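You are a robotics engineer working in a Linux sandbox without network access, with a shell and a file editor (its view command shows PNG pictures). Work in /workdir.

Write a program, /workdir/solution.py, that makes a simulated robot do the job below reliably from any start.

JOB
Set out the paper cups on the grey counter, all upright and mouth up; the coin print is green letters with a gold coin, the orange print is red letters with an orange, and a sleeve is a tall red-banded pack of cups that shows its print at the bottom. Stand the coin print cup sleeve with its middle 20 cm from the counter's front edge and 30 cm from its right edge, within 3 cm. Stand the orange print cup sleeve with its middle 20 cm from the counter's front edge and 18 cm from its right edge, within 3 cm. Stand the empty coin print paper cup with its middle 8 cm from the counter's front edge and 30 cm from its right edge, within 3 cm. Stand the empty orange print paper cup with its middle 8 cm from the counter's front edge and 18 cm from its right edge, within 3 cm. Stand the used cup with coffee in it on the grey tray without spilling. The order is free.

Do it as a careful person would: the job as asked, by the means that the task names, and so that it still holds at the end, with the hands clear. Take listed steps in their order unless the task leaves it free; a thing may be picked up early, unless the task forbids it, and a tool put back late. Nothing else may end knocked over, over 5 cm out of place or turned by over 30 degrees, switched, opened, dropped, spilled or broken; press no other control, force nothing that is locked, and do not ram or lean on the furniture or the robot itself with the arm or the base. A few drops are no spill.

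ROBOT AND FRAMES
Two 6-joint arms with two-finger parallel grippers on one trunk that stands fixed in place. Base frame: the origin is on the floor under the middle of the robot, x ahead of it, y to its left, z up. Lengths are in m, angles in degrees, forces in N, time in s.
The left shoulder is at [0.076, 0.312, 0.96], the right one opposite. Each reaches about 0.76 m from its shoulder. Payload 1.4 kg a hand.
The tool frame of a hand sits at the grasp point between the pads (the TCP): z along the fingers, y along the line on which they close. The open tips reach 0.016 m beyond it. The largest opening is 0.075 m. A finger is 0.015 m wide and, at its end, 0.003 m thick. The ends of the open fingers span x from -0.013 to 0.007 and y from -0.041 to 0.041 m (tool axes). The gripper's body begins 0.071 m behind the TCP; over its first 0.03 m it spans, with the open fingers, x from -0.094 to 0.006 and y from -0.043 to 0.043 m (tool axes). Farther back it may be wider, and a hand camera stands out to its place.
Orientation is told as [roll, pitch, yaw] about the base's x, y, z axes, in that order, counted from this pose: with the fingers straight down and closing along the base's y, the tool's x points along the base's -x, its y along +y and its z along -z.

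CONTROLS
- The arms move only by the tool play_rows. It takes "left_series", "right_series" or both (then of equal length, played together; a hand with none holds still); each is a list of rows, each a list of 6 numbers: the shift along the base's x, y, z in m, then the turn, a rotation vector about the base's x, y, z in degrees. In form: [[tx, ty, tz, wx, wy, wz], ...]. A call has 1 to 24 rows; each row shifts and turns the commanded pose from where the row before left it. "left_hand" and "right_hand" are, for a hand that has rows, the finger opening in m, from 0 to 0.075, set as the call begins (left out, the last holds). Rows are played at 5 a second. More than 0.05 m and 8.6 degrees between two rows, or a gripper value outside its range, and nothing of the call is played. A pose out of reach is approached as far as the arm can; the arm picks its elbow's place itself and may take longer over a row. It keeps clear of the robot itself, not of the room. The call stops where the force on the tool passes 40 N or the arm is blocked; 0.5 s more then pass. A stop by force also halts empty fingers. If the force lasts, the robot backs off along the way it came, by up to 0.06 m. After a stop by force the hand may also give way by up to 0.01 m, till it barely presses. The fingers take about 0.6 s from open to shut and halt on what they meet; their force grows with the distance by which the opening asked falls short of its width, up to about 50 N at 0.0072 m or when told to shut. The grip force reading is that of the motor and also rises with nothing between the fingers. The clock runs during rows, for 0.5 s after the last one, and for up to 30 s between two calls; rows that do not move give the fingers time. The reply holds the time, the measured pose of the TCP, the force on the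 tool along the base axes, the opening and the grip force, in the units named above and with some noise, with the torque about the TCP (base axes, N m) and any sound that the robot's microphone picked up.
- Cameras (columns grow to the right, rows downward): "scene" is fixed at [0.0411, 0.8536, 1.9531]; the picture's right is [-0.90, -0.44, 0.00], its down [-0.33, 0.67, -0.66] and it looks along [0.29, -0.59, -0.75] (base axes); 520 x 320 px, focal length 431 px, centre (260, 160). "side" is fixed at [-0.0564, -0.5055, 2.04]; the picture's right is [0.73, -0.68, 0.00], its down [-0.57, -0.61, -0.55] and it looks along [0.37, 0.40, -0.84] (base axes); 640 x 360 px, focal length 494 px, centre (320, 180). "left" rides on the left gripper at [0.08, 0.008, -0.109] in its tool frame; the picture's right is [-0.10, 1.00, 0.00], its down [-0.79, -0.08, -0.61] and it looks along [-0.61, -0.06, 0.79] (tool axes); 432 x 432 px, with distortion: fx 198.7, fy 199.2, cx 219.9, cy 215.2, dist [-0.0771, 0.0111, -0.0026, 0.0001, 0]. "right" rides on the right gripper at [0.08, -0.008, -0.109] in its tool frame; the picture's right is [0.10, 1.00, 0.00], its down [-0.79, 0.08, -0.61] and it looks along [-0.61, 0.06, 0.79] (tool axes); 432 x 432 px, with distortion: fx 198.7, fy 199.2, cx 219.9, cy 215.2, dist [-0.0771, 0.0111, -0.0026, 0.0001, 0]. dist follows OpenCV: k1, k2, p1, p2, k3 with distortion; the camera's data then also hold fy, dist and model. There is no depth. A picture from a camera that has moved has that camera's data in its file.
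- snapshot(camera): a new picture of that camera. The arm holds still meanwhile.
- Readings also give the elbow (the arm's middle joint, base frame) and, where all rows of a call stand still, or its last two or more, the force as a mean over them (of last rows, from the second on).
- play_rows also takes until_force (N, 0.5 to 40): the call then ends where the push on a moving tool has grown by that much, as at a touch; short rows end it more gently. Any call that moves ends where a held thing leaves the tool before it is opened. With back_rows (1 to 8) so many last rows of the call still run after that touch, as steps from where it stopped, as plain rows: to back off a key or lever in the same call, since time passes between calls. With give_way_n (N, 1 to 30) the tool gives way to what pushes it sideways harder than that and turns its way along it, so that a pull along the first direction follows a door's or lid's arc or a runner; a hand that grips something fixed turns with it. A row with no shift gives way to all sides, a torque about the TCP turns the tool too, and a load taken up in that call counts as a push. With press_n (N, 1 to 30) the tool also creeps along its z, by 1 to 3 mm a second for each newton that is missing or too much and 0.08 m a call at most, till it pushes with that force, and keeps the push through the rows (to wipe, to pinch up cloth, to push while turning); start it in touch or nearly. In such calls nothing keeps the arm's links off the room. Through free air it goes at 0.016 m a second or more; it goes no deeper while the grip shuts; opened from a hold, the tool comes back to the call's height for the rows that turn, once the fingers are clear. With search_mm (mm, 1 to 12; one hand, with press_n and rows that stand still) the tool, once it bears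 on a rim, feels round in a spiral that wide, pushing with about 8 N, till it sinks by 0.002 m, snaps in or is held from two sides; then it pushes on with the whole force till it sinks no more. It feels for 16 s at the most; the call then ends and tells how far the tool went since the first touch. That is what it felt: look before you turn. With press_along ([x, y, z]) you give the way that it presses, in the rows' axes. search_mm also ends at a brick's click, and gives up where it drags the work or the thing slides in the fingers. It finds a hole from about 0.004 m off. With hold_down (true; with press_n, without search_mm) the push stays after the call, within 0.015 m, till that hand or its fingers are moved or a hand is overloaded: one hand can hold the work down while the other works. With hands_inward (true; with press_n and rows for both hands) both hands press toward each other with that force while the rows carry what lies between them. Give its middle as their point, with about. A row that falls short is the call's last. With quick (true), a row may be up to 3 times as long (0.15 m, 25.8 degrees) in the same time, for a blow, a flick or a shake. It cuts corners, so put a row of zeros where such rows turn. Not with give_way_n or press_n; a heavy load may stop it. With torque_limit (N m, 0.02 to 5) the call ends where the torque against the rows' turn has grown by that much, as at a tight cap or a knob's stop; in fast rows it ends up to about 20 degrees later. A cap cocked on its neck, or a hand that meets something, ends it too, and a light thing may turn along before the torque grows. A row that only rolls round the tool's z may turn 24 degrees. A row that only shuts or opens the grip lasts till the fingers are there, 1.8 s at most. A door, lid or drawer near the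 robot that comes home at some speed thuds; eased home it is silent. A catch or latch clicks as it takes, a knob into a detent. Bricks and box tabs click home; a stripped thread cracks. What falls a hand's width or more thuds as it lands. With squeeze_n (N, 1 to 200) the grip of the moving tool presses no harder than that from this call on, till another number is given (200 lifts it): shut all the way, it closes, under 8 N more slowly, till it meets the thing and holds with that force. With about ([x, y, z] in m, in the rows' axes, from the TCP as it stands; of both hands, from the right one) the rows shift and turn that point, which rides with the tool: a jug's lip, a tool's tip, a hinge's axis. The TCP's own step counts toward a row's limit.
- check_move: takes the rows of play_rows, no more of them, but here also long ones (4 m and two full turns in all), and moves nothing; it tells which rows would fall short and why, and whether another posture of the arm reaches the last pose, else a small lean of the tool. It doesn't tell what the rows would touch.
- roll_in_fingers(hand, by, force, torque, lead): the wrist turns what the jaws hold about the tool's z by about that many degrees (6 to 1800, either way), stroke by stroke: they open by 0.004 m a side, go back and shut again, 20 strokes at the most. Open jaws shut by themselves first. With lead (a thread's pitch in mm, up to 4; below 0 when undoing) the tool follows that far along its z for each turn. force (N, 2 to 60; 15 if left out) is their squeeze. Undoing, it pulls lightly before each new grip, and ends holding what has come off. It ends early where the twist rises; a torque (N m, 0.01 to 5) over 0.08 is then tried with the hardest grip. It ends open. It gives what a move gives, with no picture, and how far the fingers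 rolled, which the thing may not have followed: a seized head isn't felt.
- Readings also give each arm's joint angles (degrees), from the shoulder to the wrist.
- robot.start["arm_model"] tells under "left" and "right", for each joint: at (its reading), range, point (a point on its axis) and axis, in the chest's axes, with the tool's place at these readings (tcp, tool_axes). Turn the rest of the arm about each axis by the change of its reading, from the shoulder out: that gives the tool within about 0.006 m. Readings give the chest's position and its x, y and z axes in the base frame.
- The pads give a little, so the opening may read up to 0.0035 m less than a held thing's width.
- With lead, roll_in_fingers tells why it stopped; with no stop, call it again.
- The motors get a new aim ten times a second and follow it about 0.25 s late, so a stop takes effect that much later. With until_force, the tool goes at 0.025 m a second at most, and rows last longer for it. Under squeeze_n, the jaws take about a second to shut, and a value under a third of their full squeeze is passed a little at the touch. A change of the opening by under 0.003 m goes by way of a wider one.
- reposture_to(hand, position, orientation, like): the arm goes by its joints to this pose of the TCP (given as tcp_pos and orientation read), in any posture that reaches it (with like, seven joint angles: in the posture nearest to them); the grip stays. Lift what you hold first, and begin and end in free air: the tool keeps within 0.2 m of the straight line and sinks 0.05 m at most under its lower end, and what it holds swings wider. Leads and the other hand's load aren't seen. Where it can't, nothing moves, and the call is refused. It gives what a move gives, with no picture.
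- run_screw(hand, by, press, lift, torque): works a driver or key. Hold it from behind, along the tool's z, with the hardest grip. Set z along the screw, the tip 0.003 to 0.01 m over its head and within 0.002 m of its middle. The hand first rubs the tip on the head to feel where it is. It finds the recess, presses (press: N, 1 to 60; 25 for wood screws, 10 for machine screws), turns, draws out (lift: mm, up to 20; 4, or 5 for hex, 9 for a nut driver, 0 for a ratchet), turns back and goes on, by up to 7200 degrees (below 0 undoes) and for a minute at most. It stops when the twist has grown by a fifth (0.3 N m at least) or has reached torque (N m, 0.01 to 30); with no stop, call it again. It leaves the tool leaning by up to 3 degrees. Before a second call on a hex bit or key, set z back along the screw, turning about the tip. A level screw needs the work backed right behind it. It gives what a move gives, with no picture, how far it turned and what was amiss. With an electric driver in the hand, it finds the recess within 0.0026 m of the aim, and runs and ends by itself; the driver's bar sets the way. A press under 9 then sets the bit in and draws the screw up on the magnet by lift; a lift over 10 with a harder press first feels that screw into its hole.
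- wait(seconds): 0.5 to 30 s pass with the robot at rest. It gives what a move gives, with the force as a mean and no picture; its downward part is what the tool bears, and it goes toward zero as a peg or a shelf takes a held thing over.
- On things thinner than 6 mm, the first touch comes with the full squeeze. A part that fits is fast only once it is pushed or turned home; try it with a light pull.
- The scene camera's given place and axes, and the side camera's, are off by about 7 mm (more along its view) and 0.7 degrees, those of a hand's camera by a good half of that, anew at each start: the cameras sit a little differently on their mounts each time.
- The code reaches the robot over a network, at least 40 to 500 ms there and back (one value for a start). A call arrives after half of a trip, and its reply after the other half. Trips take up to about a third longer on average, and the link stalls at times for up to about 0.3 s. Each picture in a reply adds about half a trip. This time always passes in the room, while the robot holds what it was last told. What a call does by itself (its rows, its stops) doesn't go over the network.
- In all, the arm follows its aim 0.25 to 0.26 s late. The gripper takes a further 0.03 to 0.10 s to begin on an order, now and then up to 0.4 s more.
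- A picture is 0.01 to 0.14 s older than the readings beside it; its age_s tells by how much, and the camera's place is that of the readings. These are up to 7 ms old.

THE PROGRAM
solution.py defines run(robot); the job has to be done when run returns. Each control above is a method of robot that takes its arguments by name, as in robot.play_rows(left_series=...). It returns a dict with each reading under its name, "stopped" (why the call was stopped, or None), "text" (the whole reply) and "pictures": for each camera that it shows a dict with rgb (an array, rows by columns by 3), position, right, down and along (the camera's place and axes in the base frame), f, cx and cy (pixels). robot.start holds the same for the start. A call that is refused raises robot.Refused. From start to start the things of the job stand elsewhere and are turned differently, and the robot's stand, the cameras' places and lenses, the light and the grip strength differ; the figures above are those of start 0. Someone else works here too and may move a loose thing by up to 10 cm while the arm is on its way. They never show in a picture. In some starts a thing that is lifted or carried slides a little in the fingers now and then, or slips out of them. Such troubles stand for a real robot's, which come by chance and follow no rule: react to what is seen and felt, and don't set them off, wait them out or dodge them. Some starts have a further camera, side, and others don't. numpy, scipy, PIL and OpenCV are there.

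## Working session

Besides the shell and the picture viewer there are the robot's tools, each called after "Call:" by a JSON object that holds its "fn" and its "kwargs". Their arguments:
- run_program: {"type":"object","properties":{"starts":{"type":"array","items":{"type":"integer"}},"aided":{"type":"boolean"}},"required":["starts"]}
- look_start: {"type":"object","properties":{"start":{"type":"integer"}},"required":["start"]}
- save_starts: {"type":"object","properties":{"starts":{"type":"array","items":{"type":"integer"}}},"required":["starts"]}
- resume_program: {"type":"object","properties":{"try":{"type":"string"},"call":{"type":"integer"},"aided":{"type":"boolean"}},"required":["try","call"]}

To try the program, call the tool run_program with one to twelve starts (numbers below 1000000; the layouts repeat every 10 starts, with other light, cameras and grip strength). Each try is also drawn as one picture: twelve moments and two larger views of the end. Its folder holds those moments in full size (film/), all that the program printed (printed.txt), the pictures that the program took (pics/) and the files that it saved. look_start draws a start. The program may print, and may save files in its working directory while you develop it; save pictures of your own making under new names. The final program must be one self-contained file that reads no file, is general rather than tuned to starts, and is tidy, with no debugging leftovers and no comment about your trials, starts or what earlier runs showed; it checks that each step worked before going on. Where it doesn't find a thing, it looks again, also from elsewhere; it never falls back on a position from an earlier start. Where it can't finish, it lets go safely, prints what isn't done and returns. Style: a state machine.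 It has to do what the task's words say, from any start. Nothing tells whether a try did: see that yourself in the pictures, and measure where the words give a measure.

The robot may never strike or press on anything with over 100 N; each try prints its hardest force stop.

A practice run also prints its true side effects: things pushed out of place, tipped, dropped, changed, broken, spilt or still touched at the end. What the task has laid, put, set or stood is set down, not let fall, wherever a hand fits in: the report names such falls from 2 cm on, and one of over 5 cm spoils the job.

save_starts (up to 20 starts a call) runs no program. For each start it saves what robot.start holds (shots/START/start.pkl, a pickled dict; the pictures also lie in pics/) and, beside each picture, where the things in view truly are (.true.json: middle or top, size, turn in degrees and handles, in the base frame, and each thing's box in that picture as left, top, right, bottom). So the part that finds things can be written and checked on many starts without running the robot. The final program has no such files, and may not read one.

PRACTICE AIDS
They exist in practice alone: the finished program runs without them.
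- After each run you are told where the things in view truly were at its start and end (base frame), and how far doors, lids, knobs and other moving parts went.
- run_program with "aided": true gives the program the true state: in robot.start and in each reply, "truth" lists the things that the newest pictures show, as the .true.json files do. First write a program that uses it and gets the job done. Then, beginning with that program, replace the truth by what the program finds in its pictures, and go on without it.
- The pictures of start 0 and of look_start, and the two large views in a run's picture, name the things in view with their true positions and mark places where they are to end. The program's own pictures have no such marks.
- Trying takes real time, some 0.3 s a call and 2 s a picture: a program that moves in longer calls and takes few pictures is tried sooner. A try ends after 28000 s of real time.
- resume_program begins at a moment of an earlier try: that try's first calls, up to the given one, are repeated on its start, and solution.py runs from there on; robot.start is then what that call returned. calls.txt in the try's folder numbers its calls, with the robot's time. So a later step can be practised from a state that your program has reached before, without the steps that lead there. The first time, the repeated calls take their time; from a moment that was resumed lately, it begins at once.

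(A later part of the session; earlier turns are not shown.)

View /tmp/m.png

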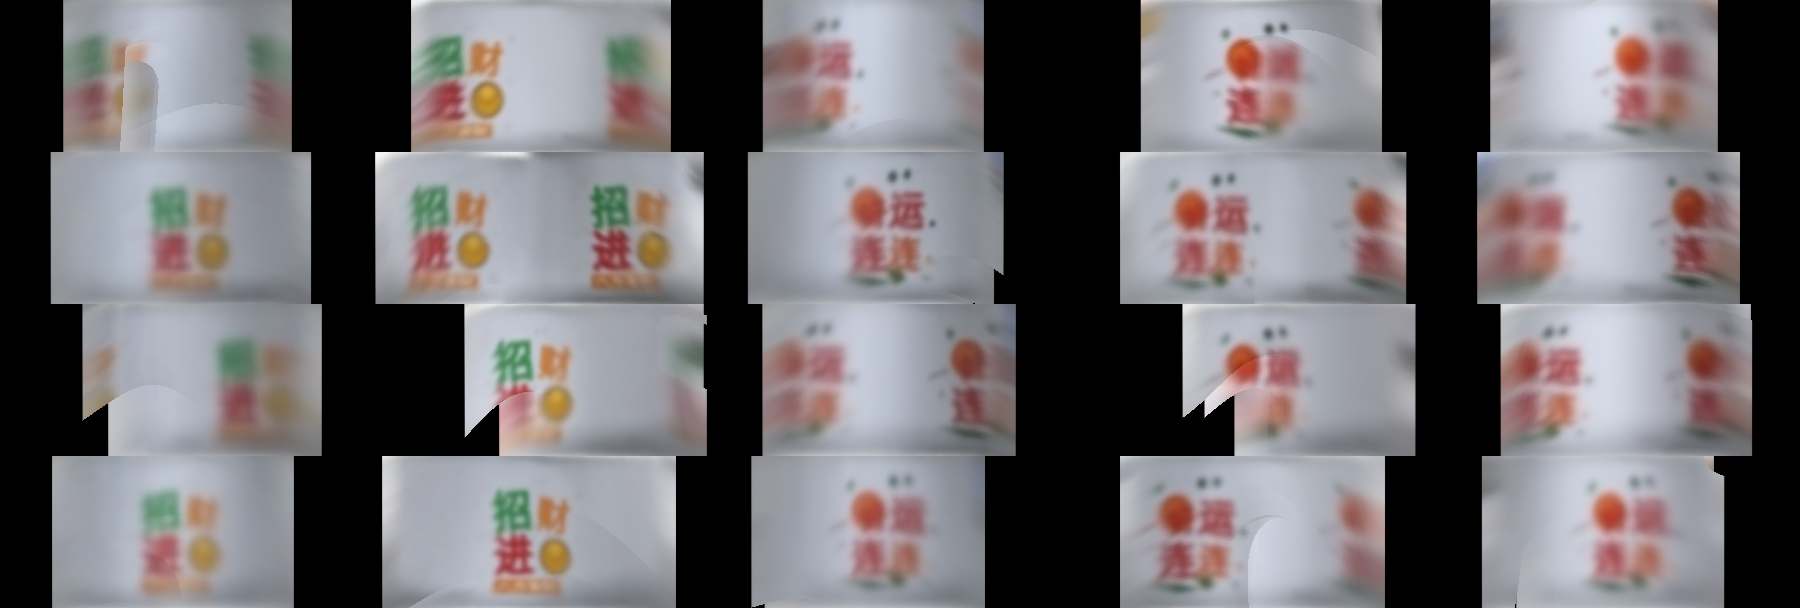

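```bash
cd /workdir && wc -l dev/*.py && cat dev/p0_head.py dev/p1_kin.py dev/p2_view.py
```

```text
   48 dev/base.py
   22 dev/dry.py
   30 dev/e1.py
   26 dev/e2.py
   46 dev/kin.py
   33 dev/lib.py
   13 dev/mont.py
   32 dev/p0_head.py
   85 dev/p1_kin.py
  225 dev/p2_view.py
  384 dev/p3_world.py
  234 dev/p4_plan.py
   15 dev/show.py
   23 dev/t_plan.py
   88 dev/v1.py
   21 dev/vis0.py
   12 dev/x1.py
   23 dev/x2.py
   25 dev/x3.py
   78 dev/xlib.py
 1463 total
"""Sets out two cup sleeves and two paper cups on a counter and stands the used cup on the tray."""
import itertools
from dataclasses import dataclass, field
from functools import lru_cache

import cv2
import numpy as np
from scipy import ndimage
from scipy.spatial.transform import Rotation

COUNTER_Z = 0.9
UP = np.array([0.0, 0.0, 1.0])


def turn(vector):
    """Rotation matrix of a rotation vector in radians."""
    return Rotation.from_rotvec(vector).as_matrix()


def turn_of(matrix):
    """Rotation vector, in radians, of a rotation matrix."""
    return Rotation.from_matrix(matrix).as_rotvec()


def unit(v):
    return v / (np.linalg.norm(v, axis=-1, keepdims=True) + 1e-12)


def ramp(x, low, high):
    """0 at low, 1 at high, straight in between."""
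    return np.clip((x - low) / (high - low), 0.0, 1.0)


# ---------------------------------------------------------------- arm geometry

UPPER_ARM, FOREARM, FOREARM_BEND, WRIST_LINK = 0.264, 0.2522, np.radians(13.76), 0.074
SHOULDER_OFFSET = 0.02
WRIST_TO_TCP = np.array([0.044, 0.0, 0.1663])
JOINT_LIMITS = np.radians([[-140, 140], [-85, 115], [26, 172], [-85, 85], [-85, 85], [-115, 115]])
LEVEL_TOOL = np.array([[0.0, 0.0, 1.0], [0.0, 1.0, 0.0], [-1.0, 0.0, 0.0]])
DOWN_TOOL = np.diag([-1.0, 1.0, -1.0])
FINGER_BALLS = np.array([   # x, y, z and radius in the tool frame, with the fingers open
    [0.001, 0.039, 0.011, 0.006], [0.001, 0.041, -0.012, 0.007], [0.0, 0.046, -0.035, 0.008], [-0.002, 0.05, -0.057, 0.011],
    [-0.022, 0.041, -0.008, 0.006], [-0.048, 0.045, -0.035, 0.008], [-0.083, 0.05, -0.057, 0.012], [-0.044, 0.05, -0.057, 0.012],
    [-0.076, 0.026, -0.088, 0.02], [-0.012, 0.026, -0.088, 0.02]])
HAND_BALLS = np.vstack([FINGER_BALLS, FINGER_BALLS * (1, -1, 1, 1),
                        [[-0.044, 0, -0.115, 0.04], [0.03, 0, -0.12, 0.014], [0.056, 0, -0.12, 0.012], [0.082, 0, -0.122, 0.02]]])
LINK_SHARES = np.linspace(0, 1, 6)[:, None]


def about(axis, angle):
    """Rotation matrices about base axis 0, 1 or 2, for any array of angles."""
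    i, j = (axis + 1) % 3, (axis + 2) % 3
    m = np.zeros(np.shape(angle) + (3, 3))
    m[..., axis, axis] = 1
    m[..., i, i] = m[..., j, j] = np.cos(angle)
    m[..., j, i] = np.sin(angle)
    m[..., i, j] = -m[..., j, i]
    return m


def pointing(heading, dip):
    """Tool axes with the fingers aimed at this heading, this far below level, closing sideways."""
    return about(2, heading) @ about(1, dip) @ LEVEL_TOOL


def arm_points(shoulder, q):
    """Shoulder, elbow, forearm's end and wrist centre of an arm at joint angles q."""
    upper = q[..., 1]
    fore = upper + q[..., 2] - FOREARM_BEND
    link = upper + q[..., 2] + q[..., 3]
    angles = np.stack([np.full_like(upper, np.pi / 2), upper, fore, link], -1)
    lengths = np.array([SHOULDER_OFFSET, UPPER_ARM, FOREARM, WRIST_LINK])
    out, up = np.cumsum(lengths * np.sin(angles), -1), np.cumsum(lengths * np.cos(angles), -1)
    return shoulder + np.stack([out * np.cos(q[..., :1]), out * np.sin(q[..., :1]), up], -1)


def forward(shoulder, q):
    """TCP and tool axes at joint angles q."""
    dip = q[..., 1] + q[..., 2] + q[..., 3] - np.pi / 2
    axes = about(2, q[..., 0]) @ about(1, dip) @ about(2, q[..., 4]) @ LEVEL_TOOL @ about(2, q[..., 5])
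    return arm_points(shoulder, q)[..., 3, :] + axes @ WRIST_TO_TCP, axes


def inverse(shoulder, tcp, axes):
    """Joint angles for a tool pose; a pose too far away gives a stretched arm."""
    wrist = tcp - axes @ WRIST_TO_TCP - shoulder
    swing = np.arctan2(wrist[..., 1], wrist[..., 0])
    local = about(2, -swing) @ axes
    dip = np.arctan2(-local[..., 2, 2], local[..., 0, 2])
    across = np.sin(dip)[..., None] * local[..., 0, :] + np.cos(dip)[..., None] * local[..., 2, :]
    out = np.hypot(wrist[..., 0], wrist[..., 1]) - SHOULDER_OFFSET - WRIST_LINK * np.cos(dip)
    up = wrist[..., 2] + WRIST_LINK * np.sin(dip)
    bend = np.arccos(np.clip((out ** 2 + up ** 2 - UPPER_ARM ** 2 - FOREARM ** 2) / (2 * UPPER_ARM * FOREARM), -1, 1))
    lean = np.arctan2(out, up) - np.arctan2(FOREARM * np.sin(bend), UPPER_ARM + FOREARM * np.cos(bend))
    elbow = bend + FOREARM_BEND
    return np.stack([swing, lean, elbow, dip - lean - elbow + np.pi / 2, np.arcsin(np.clip(local[..., 1, 2], -1, 1)),
                     np.arctan2(across[..., 1], -across[..., 0])], -1)


def joint_room(q):
    """Angle left to the nearest joint limit; below zero where the pose is out of reach."""
    return np.minimum(q - JOINT_LIMITS[:, 0], JOINT_LIMITS[:, 1] - q).min(-1)


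def robot_balls(shoulder, q):
    """Centres and radii of balls that stand for an arm and its hand; the upper arm's come first."""
    points, (tcp, axes) = arm_points(shoulder, q), forward(shoulder, q)
    links = [points[..., k, None, :] * (1 - LINK_SHARES) + points[..., k + 1, None, :] * LINK_SHARES for k in (0, 1)]
    hand = tcp[..., None, :] + np.einsum("...ij,nj->...ni", axes, HAND_BALLS[:, :3])
    return np.concatenate([*links, points[..., 3:, :], hand], -2), np.concatenate([[0.045] * 13, HAND_BALLS[:, 3]])


def read_pose(reply, side):
    axes = Rotation.from_euler("xyz", reply[side + "_orientation"], degrees=True).as_matrix() @ DOWN_TOOL
    return np.array(reply[side + "_tcp_pos"], float), axes


# ---------------------------------------------------------------- things and their outlines

FOOT_RADIUS, TAPER, RIM_RADIUS, RIM_BEAD = 0.0256, 0.112, 0.0365, 0.0015
CUP_HEIGHT, SLEEVE_HEIGHT = 0.079, 0.206
BAND_RADIUS, BAND_SPAN = 0.0372, (0.585, 0.835)   # the span is in shares of the sleeve's height
ANY_EDGE, DARK_INSIDE, BRIGHT_INSIDE, RED_INSIDE = range(4)
FINGER_EDGES = (   # start, end, number of points and outward direction, in the tool frame
    ((0.006, 0.0378, 0.016), (-0.003, 0.0380, 0.016), 4, (0, -1, 0)),
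    ((-0.008, 0.0377, 0.013), (-0.034, 0.0389, -0.0155), 12, (0, -1, 0)),
    ((0.007, 0.0397, 0.013), (0.007, 0.0432, -0.007), 12, (0, 1, 0)),
)


def wall_radius(height):
    return FOOT_RADIUS + TAPER * height


def level_direction(angle):
    return np.stack([np.cos(angle), np.sin(angle), np.zeros_like(angle)], -1)


def stretch(start, end, count, outward, sort=ANY_EDGE):
    """A straight piece of outline: points, tangents, outward directions and the sort of edge."""
    return (np.linspace(start, end, count), np.tile(unit(np.subtract(end, start)), (count, 1)),
            np.tile(outward, (count, 1)), np.full(count, sort))


def join(pieces):
    return [np.concatenate(part) for part in zip(*pieces)]


def outline(eye, foot, height):
    """What an eye sees of the outline of an upright cup or sleeve, and of a sleeve's band."""
    to_eye = eye - foot
    distance, facing = max(np.hypot(*to_eye[:2]), 0.045), np.arctan2(to_eye[1], to_eye[0])
    pieces = []

    def flanks(low, high, radius, taper, count, sort=ANY_EDGE):
        half = np.arccos(np.clip((radius + taper * to_eye[2]) / distance, -1, 1))
        for out in level_direction(facing + np.array([-half, half])):
            ends = [foot + z * UP + (radius + taper * z) * out for z in (low, high)]
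            pieces.append(stretch(*ends, count, out, sort))
        return half

    def arc(z, radius, angles, outward, sort=ANY_EDGE):
        out = level_direction(facing + angles)
        pieces.append((foot + z * UP + radius * out, np.cross(UP, out), np.tile(outward, (len(out), 1)),
                       np.full(len(out), sort)))

    half = flanks(0.006, 0.068, FOOT_RADIUS, TAPER, 14)
    arc(0, FOOT_RADIUS, np.linspace(-0.85, 0.85, 14) * half, -UP)
    half = np.arccos(RIM_RADIUS / distance)
    if height > 2 * CUP_HEIGHT:
        low, high = np.multiply(BAND_SPAN, height)
        flanks(CUP_HEIGHT + 0.006, low - 0.004, RIM_RADIUS - 0.0003, 0, 7)
        flanks(low + 0.003, high - 0.003, BAND_RADIUS, 0, 10, RED_INSIDE)
        flanks(high + 0.004, height - 0.004, RIM_RADIUS - 0.0003, 0, 5)
        arc(low, BAND_RADIUS, np.linspace(-0.8, 0.8, 8) * half, -UP, RED_INSIDE)
        arc(high, BAND_RADIUS, np.linspace(-0.8, 0.8, 8) * half, UP, RED_INSIDE)
    span = np.linspace(-1, 1, 20)
    out = level_direction(facing + (np.pi + span * 1.1 * (np.pi - half) if to_eye[2] > height else span * half))
    bead = foot + (height - RIM_BEAD) * UP + (RIM_RADIUS - RIM_BEAD) * out
    outward = unit(np.cross(np.cross(UP, out), bead - eye))
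    outward *= np.sign((outward * (bead - foot - (height - 0.01) * UP)).sum(-1, keepdims=True))
    pieces.append((bead + RIM_BEAD * outward, np.cross(UP, out), outward, np.full(len(out), ANY_EDGE)))
    return join(pieces)


def finger_outline():
    """Edges of the open fingers near their tips, in the tool frame."""
    pieces = []
    for sign in (-1, 1):
        mirror = np.array([1, sign, 1])
        for start, end, count, outward in FINGER_EDGES:
            pieces.append(stretch(start * mirror, end * mirror, count, outward * mirror, DARK_INSIDE))
    return join(pieces)


def crosses(eye, points, foot, height, radius):
    """Whether the line of sight to each point runs through an upright cylinder: (anywhere, before the point)."""
    ray, to_axis = points - eye, foot[:2] - eye[:2]
    length = (ray[..., :2] ** 2).sum(-1) + 1e-9
    nearest = ray[..., :2] @ to_axis / length
    inside = radius ** 2 - to_axis @ to_axis + nearest ** 2 * length
    half = np.sqrt(np.maximum(inside, 0) / length)
    enter, leave = (eye[2] - foot[2] + (nearest + s * half) * ray[..., 2] for s in (-1, 1))
    hit = (inside > 0) & (nearest > 0) & (np.minimum(enter, leave) < height + 0.002) & (np.maximum(enter, leave) > 0)
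    return hit, hit & (nearest < 1)


# ---------------------------------------------------------------- pictures

def read(image, uv):
    """Values of an image at pixel places of any shape."""
    flat = np.ascontiguousarray(uv, np.float32).reshape(-1, 2)
    padded = np.resize(flat, (-(-len(flat) // 512), 512, 2))
    values = cv2.remap(image, padded, None, cv2.INTER_LINEAR, borderMode=cv2.BORDER_REPLICATE)
    return values.reshape((-1,) + image.shape[2:])[:len(flat)].reshape(uv.shape[:-1] + image.shape[2:])


class View:
    """One picture with its lens, its pose and the colour maps that the searches read."""

    def __init__(self, name, picture):
        self.name = name
        self.rgb = cv2.GaussianBlur(np.asarray(picture["rgb"], np.float32), (0, 0), 0.7)
        self.size = np.array(self.rgb.shape[1::-1])
        self.focal = np.array([picture["f"], picture.get("fy", picture["f"])], float)
        self.centre = np.array([picture["cx"], picture["cy"]], float)
        self.dist = np.array(picture.get("dist", np.zeros(5)), float)
        axes = np.array([picture["right"], picture["down"], picture["along"]], float).T
        self.given = np.array(picture["position"], float), Rotation.from_matrix(axes).as_matrix()
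        self.eye, self.axes = self.given
        self.pivot = self.eye           # the point about which errors of the pose turn
        self.stray = np.zeros(6)        # shift and turn that belong to this picture alone
        self.joints = self.tool = None  # for a hand's camera: joint readings and true tool pose
        self.support = {}               # per outline: the share in sight and the trust in its edges
        self.blocked = np.zeros(self.rgb.shape[:2], np.float32)
        light = self.rgb.mean(2)
        channels = np.dstack([light, 0.7 * (self.rgb[..., 2] - self.rgb[..., 0]), 0.4 * (self.rgb[..., 0] - self.rgb[..., 1])])
        level = 8 * (cv2.GaussianBlur(light, (0, 0), 4)[..., None] + 8)
        self.slope = [cv2.Sobel(channels, -1, 1, 0) / level, cv2.Sobel(channels, -1, 0, 1) / level]

    def project(self, points):
        local = (points - self.eye) @ self.axes
        depth = np.maximum(local[..., 2], 0.01)
        x, y = np.clip(local[..., 0] / depth, -5, 5), np.clip(local[..., 1] / depth, -5, 5)
        k1, k2, p1, p2, k3 = self.dist
        r = x * x + y * y
        gain = 1 + r * (k1 + r * (k2 + r * k3))
        uv = np.stack([x * gain + 2 * p1 * x * y + p2 * (r + 2 * x * x),
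                       y * gain + p1 * (r + 2 * y * y) + 2 * p2 * x * y], -1)
        return np.where(local[..., 2:] > 0.01, uv * self.focal + self.centre, -1000.0)

    def shows(self, uv):
        """Whether these places lie in the picture and are not covered by the robot."""
        return np.all((uv >= 3) & (uv <= self.size - 4), -1) & (read(self.blocked, uv) < 0.5)

    def block(self, centres, radii):
        """Marks what these balls cover."""
        local = (centres - self.eye) @ self.axes
        for uv, (x, y, z), radius in zip(self.project(centres), local, radii):
            if z > 0.03 and np.hypot(x, y) < 2 * z:
                cv2.circle(self.blocked, tuple(uv.round().astype(int).tolist()), int(self.focal[0] * (radius + 0.025) / z), 1.0, -1)

    def block_own_hand(self):
        """Marks the dark shape that reaches in from the picture's lower edge."""
        light = self.rgb.max(2)
        dark = (light < 0.55 * np.percentile(light[:self.size[1] // 2], 75)).astype(np.uint8)
        dark[:int(0.4 * self.size[1])] = 0
        dark[int(0.75 * self.size[1]):, int(0.3 * self.size[0]):int(0.7 * self.size[0])] = 1
        labels = cv2.connectedComponents(dark)[1]
        hand = (labels == labels[-1, self.size[0] // 2]).astype(np.float32)
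        self.blocked = np.maximum(self.blocked, cv2.dilate(hand, np.ones((7, 7))))

    def read_colours(self, counter):
        """Maps of what each pixel looks like, judged against the counter's colour."""
        colour = (self.rgb + 3) / (counter + 3)
        red, green, blue = np.moveaxis(np.log(colour), -1, 0)
        self.light = colour.mean(2).astype(np.float32)
        cool = cv2.GaussianBlur(blue - red, (0, 0), 0.8)
        lit = ramp(colour.max(2), 0.3, 0.45).astype(np.float32)
        paper = ramp(cool, 0.02, 0.04) * ramp(cool, 0.35, 0.25)
        ink = ramp(np.maximum(red, green) - np.minimum(green, blue), 0.055, 0.1)
        cup = cv2.morphologyEx((np.maximum(paper, ink) * lit).astype(np.float32), cv2.MORPH_CLOSE, np.ones((3, 3)))
        self.cup = (2 * cup - 1) * lit
        self.band = (2 * ramp(red - green, 0.4, 0.7) - 1).astype(np.float32)
        self.grey = (ramp(np.abs(cool - 0.01), 0.08, 0.05) * lit).astype(np.float32)
        self.inks = np.dstack([ramp(green - red, 0.08, 0.2) * ramp(green - blue, 0.0, 0.1) * lit,
                               ramp(red - green, 0.12, 0.3) * lit]).astype(np.float32)

    def normals(self, points, tangents, outward):
        """Pixel places of outline points and the outward normals of the outline there."""
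        uv = self.project(points)
        normal = unit(self.project(points + 1e-4 * tangents) - uv)[..., ::-1] * (1, -1)
        side = ((self.project(points + 1e-4 * outward) - uv) * normal).sum(-1, keepdims=True)
        return uv, np.where(side < 0, -normal, normal)

    def edge_strength(self, uv, normal, sort):
        """Contrast across the normals at these places, and the part of it that a clean edge would have."""
        du, dv = (read(slope, uv) for slope in self.slope)
        across = du * normal[..., :1] + dv * normal[..., 1:]
        along = np.linalg.norm(du * normal[..., 1:] - dv * normal[..., :1], axis=-1)
        strength = np.choose(sort, [np.linalg.norm(across, axis=-1), across[..., 0], -across[..., 0], -across[..., 2]])
        clean = np.maximum(strength - along, 0) ** 2
        return strength, clean / (clean + 0.012 ** 2)

    def find_edges(self, uv, normal, sort, spread):
        """Offset along each normal to the edge within about `spread` pixels, and the trust in it."""
        reach = np.ceil(2.5 * spread) + 1
        steps = np.arange(-reach, reach + 0.1, 0.5)
        strength, clean = self.edge_strength(uv[:, None] + steps[:, None] * normal[:, None], normal[:, None], sort[:, None])
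        before, here, after = strength[:, :-2], strength[:, 1:-1], strength[:, 2:]
        peak = (here > before) & (here >= after)
        offset = steps[1:-1] + peak * 0.25 * (before - after) / np.minimum(before - 2 * here + after, -1e-9)
        weight = peak * clean[:, 1:-1] * np.exp(-0.5 * (offset / spread) ** 2)
        total = weight.sum(1)
        return (weight * offset).sum(1) / (total + 1e-9), total / (total + 0.15)

    def pull(self, points, normal):
        """Pixels by which each point's image moves along its normal per metre along x, y and z."""
        moved = self.project(points[:, None] + 1e-4 * np.eye(3)) - self.project(points)[:, None]
        return (moved * normal[:, None]).sum(-1) / 1e-4


def calibrate_mount(view, tool):
    """Shift of a hand's camera, in the tool frame, that puts the open fingers where the picture shows them."""
    tcp, axes = tool
    points, tangents, outward, sort = finger_outline()
    points, tangents, outward = tcp + points @ axes.T, tangents @ axes.T, outward @ axes.T
    _, normal = view.normals(points, tangents, outward)
    steps = np.arange(-0.012, 0.0121, 0.001)
    shifts = np.array(list(itertools.product(steps, steps, steps[::3]))) @ view.axes.T
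    uv = view.project(points - shifts[:, None])
    light = np.log(view.rgb.mean(2) + 8)
    contrast = np.tanh(3 * (read(light, uv + 2 * normal) - read(light, uv - 2 * normal))).mean(1)
    shift = shifts[np.argmax(contrast - 3 * np.linalg.norm(shifts, axis=1))]
    for spread in (2, 2, 1.5, 1, 1):
        offset, trust = view.find_edges(view.project(points - shift), normal, sort, spread)
        slope = -view.pull(points - shift, normal)
        weighed = slope.T * trust
        shift = shift + np.linalg.solve(weighed @ slope + np.eye(3) / 0.004 ** 2, weighed @ offset - shift / 0.004 ** 2)
    return axes.T @ shift, trust.mean()
```

```bash
cd /workdir && cat dev/p3_world.py
```

```text
# ---------------------------------------------------------------- the world as the pictures show it

SIDES = ("left", "right")
TRAY_HALF, TRAY_RIM, TRAY_FLOOR = np.array([0.215, 0.16]), 0.022, 0.004
WORK_AREA = ((0.24, 0.90), (-0.55, 0.62))
HAND_STRAY = np.array([0.0022] * 3 + [np.radians(0.4)] * 3)
FIXED_STRAY = np.array([0.0007] * 3 + [np.radians(0.03)] * 3)
COARSE, FINE = (4, 3, 2.5, 2, 1.5, 1.5, 1, 1), (2, 1.5, 1.5, 1, 1)


def grid(xs, ys, step):
    return np.stack(np.meshgrid(np.arange(xs[0], xs[1] + 1e-6, step), np.arange(ys[0], ys[1] + 1e-6, step)), -1).reshape(-1, 2)


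def patch(middle, radius, step):
    return middle + grid((-radius, radius), (-radius, radius), step)


def at_height(xy, z):
    return np.concatenate([xy, np.broadcast_to(z, np.shape(xy)[:-1])[..., None]], -1)


def flat_turn(angle):
    return about(2, angle)[..., :2, :2]


class Belief:
    """Named groups of numbers with a joint covariance; a fit moves `value`, `accept` makes it the new prior."""

    def __init__(self):
        self.index = {}
        self.mean = self.value = np.zeros(0)
        self.cov = self.fitted = np.zeros((0, 0))

    def __getitem__(self, key):
        return self.value[self.index[key]]

    def reset(self, key, value, spread):
        if key not in self.index:
            self.index[key] = slice(len(self.mean), len(self.mean) + len(value))
            self.mean, self.value = np.append(self.mean, value), np.append(self.value, value)
            self.cov = np.pad(self.cov, (0, len(value)))
        own = self.index[key]
        self.mean[own] = self.value[own] = value
        self.cov[own], self.cov[:, own] = 0, 0
        self.cov[own, own] = spread if np.ndim(spread) == 2 else np.diag(np.square(spread))
        self.fitted = self.cov.copy()

    def loosen(self, key, spread):
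        self.cov[self.index[key], self.index[key]] += np.diag(np.square(spread))

    def accept(self):
        self.mean, self.cov = self.value.copy(), self.fitted.copy()


@dataclass
class Match:
    xy: np.ndarray
    quality: float
    sight: float


@dataclass(eq=False)
class Thing:
    """A cup or a sleeve; its place and height are kept in the belief."""
    sleeve: bool
    role: str = ""
    floor: float = COUNTER_Z
    held: bool = False
    inks: np.ndarray = field(default_factory=lambda: np.zeros(2))   # green and red print seen
    coffee: float = 0.0


class World:
    """Cups, sleeves, counter and tray, together with the errors of the arms' readings and of the cameras."""

    def __init__(self, start):
        self.belief = Belief()
        self.things = []
        self.tray = None
        self.colour = {}
        self.shoulder, self.given_mount, self.mount = {}, {}, {}
        self.random = np.random.default_rng(0)
        for side in SIDES:
            joints = start["arm_model"][side]["point"]
            self.shoulder[side] = np.add(start["chest position"], [joints[0][0], joints[0][1], joints[1][2]])
            tcp, axes = read_pose(start, side)
            view = View(side, start["pictures"][side])
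            self.given_mount[side] = axes.T @ (view.eye - tcp), axes.T @ view.axes
            self.belief.reset(side, np.zeros(9), self.arm_prior(side))
        self.fixed = [name for name in start["pictures"] if name not in SIDES]
        for name in self.fixed:
            self.belief.reset(name, np.zeros(6), [0.007] * 3 + [np.radians(0.6)] * 3)

    # --- arms: offsets of the six joints and a shift of the shoulder

    def arm_prior(self, side):
        """Joint offsets of a few degrees that leave the TCP nearly right when the fingers point down."""
        self.belief.reset(side, np.zeros(9), np.ones(9))
        cov = np.diag(np.square([*np.radians([0.7, 1.0, 1.6, 4.5, 2.2, 2.2]), 0.025, 0.012, 0.012]))
        slope = self.arm_slope(side, np.radians([0, 25, 95, 60, 0, 0]))[:3]
        return cov - cov @ slope.T @ np.linalg.inv(slope @ cov @ slope.T + 0.007 ** 2 * np.eye(3)) @ slope @ cov

    def true_pose(self, side, joints):
        """Where the tool truly is at these joint readings."""
        errors = self.belief[side]
        return forward(self.shoulder[side] + errors[6:], joints + errors[:6])

    def balls(self, side, joints):
        errors = self.belief[side]
        return robot_balls(self.shoulder[side] + errors[6:], joints + errors[:6])

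    def joints_for(self, side, tcp, axes):
        """The joint readings at which the tool truly has this pose."""
        errors = self.belief[side]
        return inverse(self.shoulder[side] + errors[6:], tcp, axes) - errors[:6]

    def arm_slope(self, side, joints):
        """How the tool's shift and turn depend on the arm's errors."""
        tcp, axes = self.true_pose(side, joints + 1e-5 * np.eye(7, 6, -1))
        change = np.hstack([tcp[1:] - tcp[0], turn_of(axes[1:] @ axes[0].T)]).T / 1e-5
        return np.hstack([change, np.eye(6, 3)])

    # --- pictures

    def view(self, name, picture, joints):
        """Prepares a picture; joints holds the readings of both arms."""
        view = View(name, picture)
        if name in SIDES:
            offset, lens = self.given_mount[name]
            axes = view.axes @ lens.T
            tcp = view.eye - axes @ offset
            view.joints = inverse(self.shoulder[name], tcp, axes)
            if name not in self.mount:
                self.mount[name] = offset + calibrate_mount(view, (tcp, axes))[0], lens
            view.block_own_hand()
        self.place(view)
        for side in SIDES:
            if side != name:
                view.block(*self.balls(side, joints[side]))
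        view.read_colours(self.counter_colour(view))
        return view

    def counter_colour(self, view):
        """The colour that this picture gives to the lit counter round the known things."""
        places = grid(*WORK_AREA, 0.01)
        if self.standing():
            distance = np.min([np.linalg.norm(places - self.xy(thing), axis=1) for thing in self.standing()], 0)
            places = places[(distance > 0.06) & (distance < 0.16)]
        spots = at_height(places, COUNTER_Z)
        colours = read(view.rgb, view.project(spots))[self.in_sight(view, spots)]
        if len(colours) > 100 or view.name not in self.colour:
            colours = colours if len(colours) > 100 else view.rgb.reshape(-1, 3)[::37]
            light = colours.mean(1)
            self.colour[view.name] = np.median(colours[light >= np.percentile(light, 65)], 0)
        return self.colour[view.name]

    def place(self, view):
        """Puts a view at its believed pose; returns how that pose depends on the belief."""
        if view.joints is None:
            errors = self.belief[view.name] + view.stray
            view.eye = view.pivot = view.given[0] + errors[:3]
            view.axes = turn(errors[3:]) @ view.given[1]
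            return np.eye(6)
        tcp, axes = self.true_pose(view.name, view.joints)
        view.tool = tcp, axes = tcp + view.stray[:3], turn(view.stray[3:]) @ axes
        offset, lens = self.mount[view.name]
        view.eye, view.axes, view.pivot = tcp + axes @ offset, axes @ lens, tcp
        return self.arm_slope(view.name, view.joints)

    def xy(self, thing):
        return self.belief[thing][:2].copy()

    def foot(self, thing):
        return at_height(self.xy(thing), thing.floor)

    def height(self, thing):
        return self.belief[thing][2]

    def standing(self):
        return [thing for thing in self.things if not thing.held]

    def put(self, thing, xy, spread):
        """Forgets where a thing was and takes it to stand near xy."""
        known = thing in self.belief.index
        height = self.height(thing) if known else SLEEVE_HEIGHT if thing.sleeve else CUP_HEIGHT
        self.belief.reset(thing, [*xy, height], [spread, spread, (0.001 if known else 0.004) if thing.sleeve else 0.0002])
        thing.floor = self.floor_at(xy)

    def in_sight(self, view, points, but=None):
        seen = view.shows(view.project(points))
        for other in self.standing():
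            if other is not but:
                seen &= ~crosses(view.eye, points, self.foot(other), self.height(other), BAND_RADIUS + 0.002)[1]
        return seen

    # --- counter and tray

    def on_counter(self, place):
        """Base x and y of a place given by its distances from the counter's front and right edges."""
        counter = self.belief["counter"]
        return counter[:2] + np.asarray(place) @ flat_turn(counter[2]).T

    def from_edges(self, xy):
        counter = self.belief["counter"]
        return (xy - counter[:2]) @ flat_turn(counter[2])

    def tray_room(self, xy):
        """Distance inward from the tray's outer edge; below zero outside it."""
        over = np.abs((xy - self.tray[:2]) @ flat_turn(self.tray[2])) - TRAY_HALF
        return -np.linalg.norm(np.maximum(over, 0), axis=-1) - np.minimum(over.max(-1), 0)

    def floor_at(self, xy):
        return COUNTER_Z + TRAY_FLOOR * (self.tray is not None and self.tray_room(xy) > 0)

    # --- fitting outlines to edges

    def outlines(self, view):
        """For each thing and the counter: its outline and how the points move with its numbers."""
        for thing in self.standing():
            pieces = outline(view.eye, self.foot(thing), self.height(thing))
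            motion = np.tile(np.eye(3), (len(pieces[0]), 1, 1))
            motion[:, 2, 2] = (pieces[0][:, 2] - thing.floor) / self.height(thing)
            yield thing, pieces, motion
        if "counter" in self.belief.index:
            spots = at_height(self.on_counter([[0, 0.01], [0, 0.42], [0.01, 0], [0.42, 0]]), COUNTER_Z)
            pieces = join([stretch(*spots[:2], 40, (-1, 0, 0), BRIGHT_INSIDE), stretch(*spots[2:], 40, (0, -1, 0), BRIGHT_INSIDE)])
            motion = np.tile(np.eye(3), (80, 1, 1))
            motion[:, :, 2] = np.cross(UP, pieces[0] - at_height(self.belief["counter"][:2], COUNTER_Z))
            yield "counter", pieces, motion

    def fit(self, views, spreads=FINE):
        """Moves the belief until the outlines lie on the edges in these views."""
        belief, count = self.belief, len(self.belief.mean)
        prior = np.linalg.inv(belief.cov)
        for spread in spreads:
            info, drive = np.pad(prior, (0, 6 * len(views))), np.pad(prior @ (belief.mean - belief.value), (0, 6 * len(views)))
            for k, view in enumerate(views):
                own = slice(count + 6 * k, count + 6 * k + 6)
                stiffness = (FIXED_STRAY if view.joints is None else HAND_STRAY) ** -2
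                info[own, own] += np.diag(stiffness)
                drive[own] -= stiffness * view.stray
                pose_slope = self.place(view)
                view.support = {}
                for key, (points, tangents, outward, sort), motion in self.outlines(view):
                    seen = self.in_sight(view, points, key)
                    if seen.sum() < 8:
                        continue
                    points = points[seen]
                    uv, normal = view.normals(points, tangents[seen], outward[seen])
                    offset, trust = view.find_edges(uv, normal, sort[seen], spread)
                    view.support[key] = seen.mean(), trust.mean()
                    pull = view.pull(points, normal)
                    slope = np.zeros((len(points), len(drive)))
                    slope[:, own] = -np.hstack([pull, np.cross(points - view.pivot, pull)])
                    slope[:, belief.index[view.name]] = slope[:, own] @ pose_slope
                    slope[:, belief.index[key]] = np.einsum("ni,nij->nj", pull, motion[seen])
                    weighed = slope.T * trust / (1.5 * spread) ** 2
                    info += weighed @ slope
                    drive += weighed @ offset
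            cov = np.linalg.inv(info)
            step = cov @ drive
            belief.value, belief.fitted = belief.value + step[:count], cov[:count, :count]
            for view, change in zip(views, step[count:].reshape(-1, 6)):
                view.stray = view.stray + change
        for view in views:
            self.place(view)

    # --- searching by colour

    @staticmethod
    def probes(eye, feet, sleeve):
        """Points on and beside things at these places: (points, weight, whether they test the band's red)."""
        ahead = unit((feet - eye) * (1, 1, 0))[:, None]
        aside = np.cross(UP, ahead)

        def spots(offsets):
            offsets = np.array(list(offsets))
            return feet[:, None] + offsets[:, :1] * ahead + offsets[:, 1:2] * aside + offsets[:, 2:] * UP

        def hoops(heights, radius, angles):
            return spots((-radius(z) * np.cos(a), radius(z) * np.sin(a), z) for z in heights for a in np.radians(angles))

        def beside(heights, radius):
            return spots((0, s * radius(z), z) for z in heights for s in (-1, 1))

        front = (-90, -40, 0, 40, 90)
        groups = [(hoops((0.006, 0.024, 0.042, 0.06), lambda z: 0.88 * wall_radius(z), front), 0.5 if sleeve else 0.7, False),
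                  (beside((0.015, 0.04, 0.065), lambda z: 1.3 * wall_radius(z)), -0.15, False)]
        if sleeve:
            groups += [(hoops((0.128, 0.146, 0.164), lambda z: 0.88 * BAND_RADIUS, front), 0.5, True),
                       (beside((0.135, 0.155), lambda z: 1.3 * BAND_RADIUS), -0.15, True)]
        else:
            groups.append((hoops((0.074,), lambda z: 0.85 * RIM_RADIUS, range(0, 360, 45)), 0.3, False))
        return groups

    def cover(self, view, but=None):
        """Distance to the known things at each pixel; zero where their own paper or band explains the colour."""
        depth = np.full(view.blocked.shape, 9.0, np.float32)
        hoop = level_direction(np.linspace(0, 2 * np.pi, 16, endpoint=False))
        parts = []
        for thing in self.standing():
            if thing is not but:
                foot, top = self.foot(thing), self.height(thing)
                parts.append((0.0, foot, (0, FOOT_RADIUS), (CUP_HEIGHT, RIM_RADIUS)))
                if thing.sleeve:
                    parts.append((np.hypot(*(foot - view.eye)[:2]), foot, (CUP_HEIGHT, BAND_RADIUS), (top, BAND_RADIUS)))
                    parts.append((0.0, foot, *((share * top, BAND_RADIUS) for share in BAND_SPAN)))
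        for distance, foot, *ends in sorted(parts, key=lambda part: -part[0]):
            uv = view.project(np.vstack([foot + z * UP + (radius + 0.002) * hoop for z, radius in ends]))
            if uv.min() > -999:
                cv2.fillConvexPoly(depth, cv2.convexHull(np.clip(uv, -2000, 2000).round().astype(np.int32)), float(distance))
        return depth

    def likeness(self, view, places, thing):
        """How much this view shows such a thing at each place (1 fully, below 0 not), and the share of it in sight."""
        feet, depth = at_height(places, thing.floor), self.cover(view, thing)
        distance = np.linalg.norm(places - view.eye[:2], axis=1)[:, None]
        score = share = 0
        for points, weight, band in self.probes(view.eye, feet, thing.sleeve):
            uv = view.project(points)
            free = view.shows(uv) & (read(depth, uv) > distance)
            value = read(view.band if band else view.cup, uv)
            score = score + weight * ((value if weight > 0 else np.maximum(value, 0)) * free).mean(1)
            share = share + max(weight, 0) * free.mean(1)
        return score, share

    def sharpness(self, view, places, thing):
        """How well such a thing's outline lies on edges at each of these close places, and the share in sight."""
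        middle = places.mean(0)
        height = self.height(thing) if thing in self.things else SLEEVE_HEIGHT if thing.sleeve else CUP_HEIGHT
        points, tangents, outward, sort = outline(view.eye, at_height(middle, self.floor_at(middle)), height)
        seen = self.in_sight(view, points, thing)
        if not seen.any():
            return np.zeros(len(places)), 0.0
        normal = view.normals(points[seen], tangents[seen], outward[seen])[1]
        uv = view.project(points[seen] + at_height(places - middle, 0.0)[:, None])
        return view.edge_strength(uv, normal, sort[seen])[1].mean(1), seen.mean()

    def match(self, views, thing, xy, radius=0.012):
        """The best place for the thing close to xy, how good it looks there, and in how many views' worth."""
        places = patch(xy, radius, 0.0015)
        total, quality, sight = np.zeros(len(places)), 0.0, 0.0
        for view in views:
            edges, share = self.sharpness(view, places, thing)
            if share > 0.2:
                score = 0.4 * self.likeness(view, places, thing)[0] + 2 * (edges - 0.3) * share
                total, quality, sight = total + score, quality + score.max(), sight + share
        return Match(places[np.argmax(total)], quality / (sight + 0.15), sight)

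    def search(self, views, thing, places):
        """The best match for the thing at any of these places."""
        for other in self.standing():
            if other is not thing:
                places = places[np.linalg.norm(places - self.xy(other), axis=1) > 0.062]
        score = sum(self.likeness(view, places, thing)[0] for view in views)
        matches = []
        for _ in range(6):
            best = places[np.argmax(score)]
            matches.append(self.match(views, thing, best))
            score[np.linalg.norm(places - best, axis=1) < 0.025] = -np.inf
        return max(matches, key=lambda match: match.quality)

    def align(self, view):
        """Coarse search, within the doubt about a view's pose, for the pose that puts the things on their colours."""
        groups = [group for thing in self.standing() for group in self.probes(view.eye, self.foot(thing)[None], thing.sleeve)]
        slope, own = self.place(view), self.belief.index[view.name]
        doubt = 1.5 * slope @ self.belief.fitted[own, own] @ slope.T + np.diag(2 * (HAND_STRAY if view.name in SIDES else FIXED_STRAY) ** 2)
        cov, stiffness = doubt, np.linalg.inv(doubt)
        for blur, count in ((5, 1500), (4, 500), (3, 300), (2, 300), (1.5, 300)):
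            maps = [cv2.GaussianBlur(np.maximum(image, 0), (0, 0), blur) for image in (view.cup, view.band)]
            tries = self.random.multivariate_normal(np.zeros(6), cov, count)
            total = view.stray + tries
            score = -0.01 * np.einsum("ni,ij,nj->n", total, stiffness, total)
            for points, weight, band in groups:
                moved = (points - view.pivot - tries[:, None, :3]) @ turn(tries[:, 3:]) + view.pivot
                uv = view.project(moved)
                score += weight * (1 + band) * ((read(maps[band], uv) - 0.3) * view.shows(uv)).mean(1)
            best = tries[np.argsort(-score)[:20]]
            view.stray = view.stray + best.mean(0)
            cov = 1.5 * np.cov(best.T) + 0.003 * doubt
            self.place(view)
```

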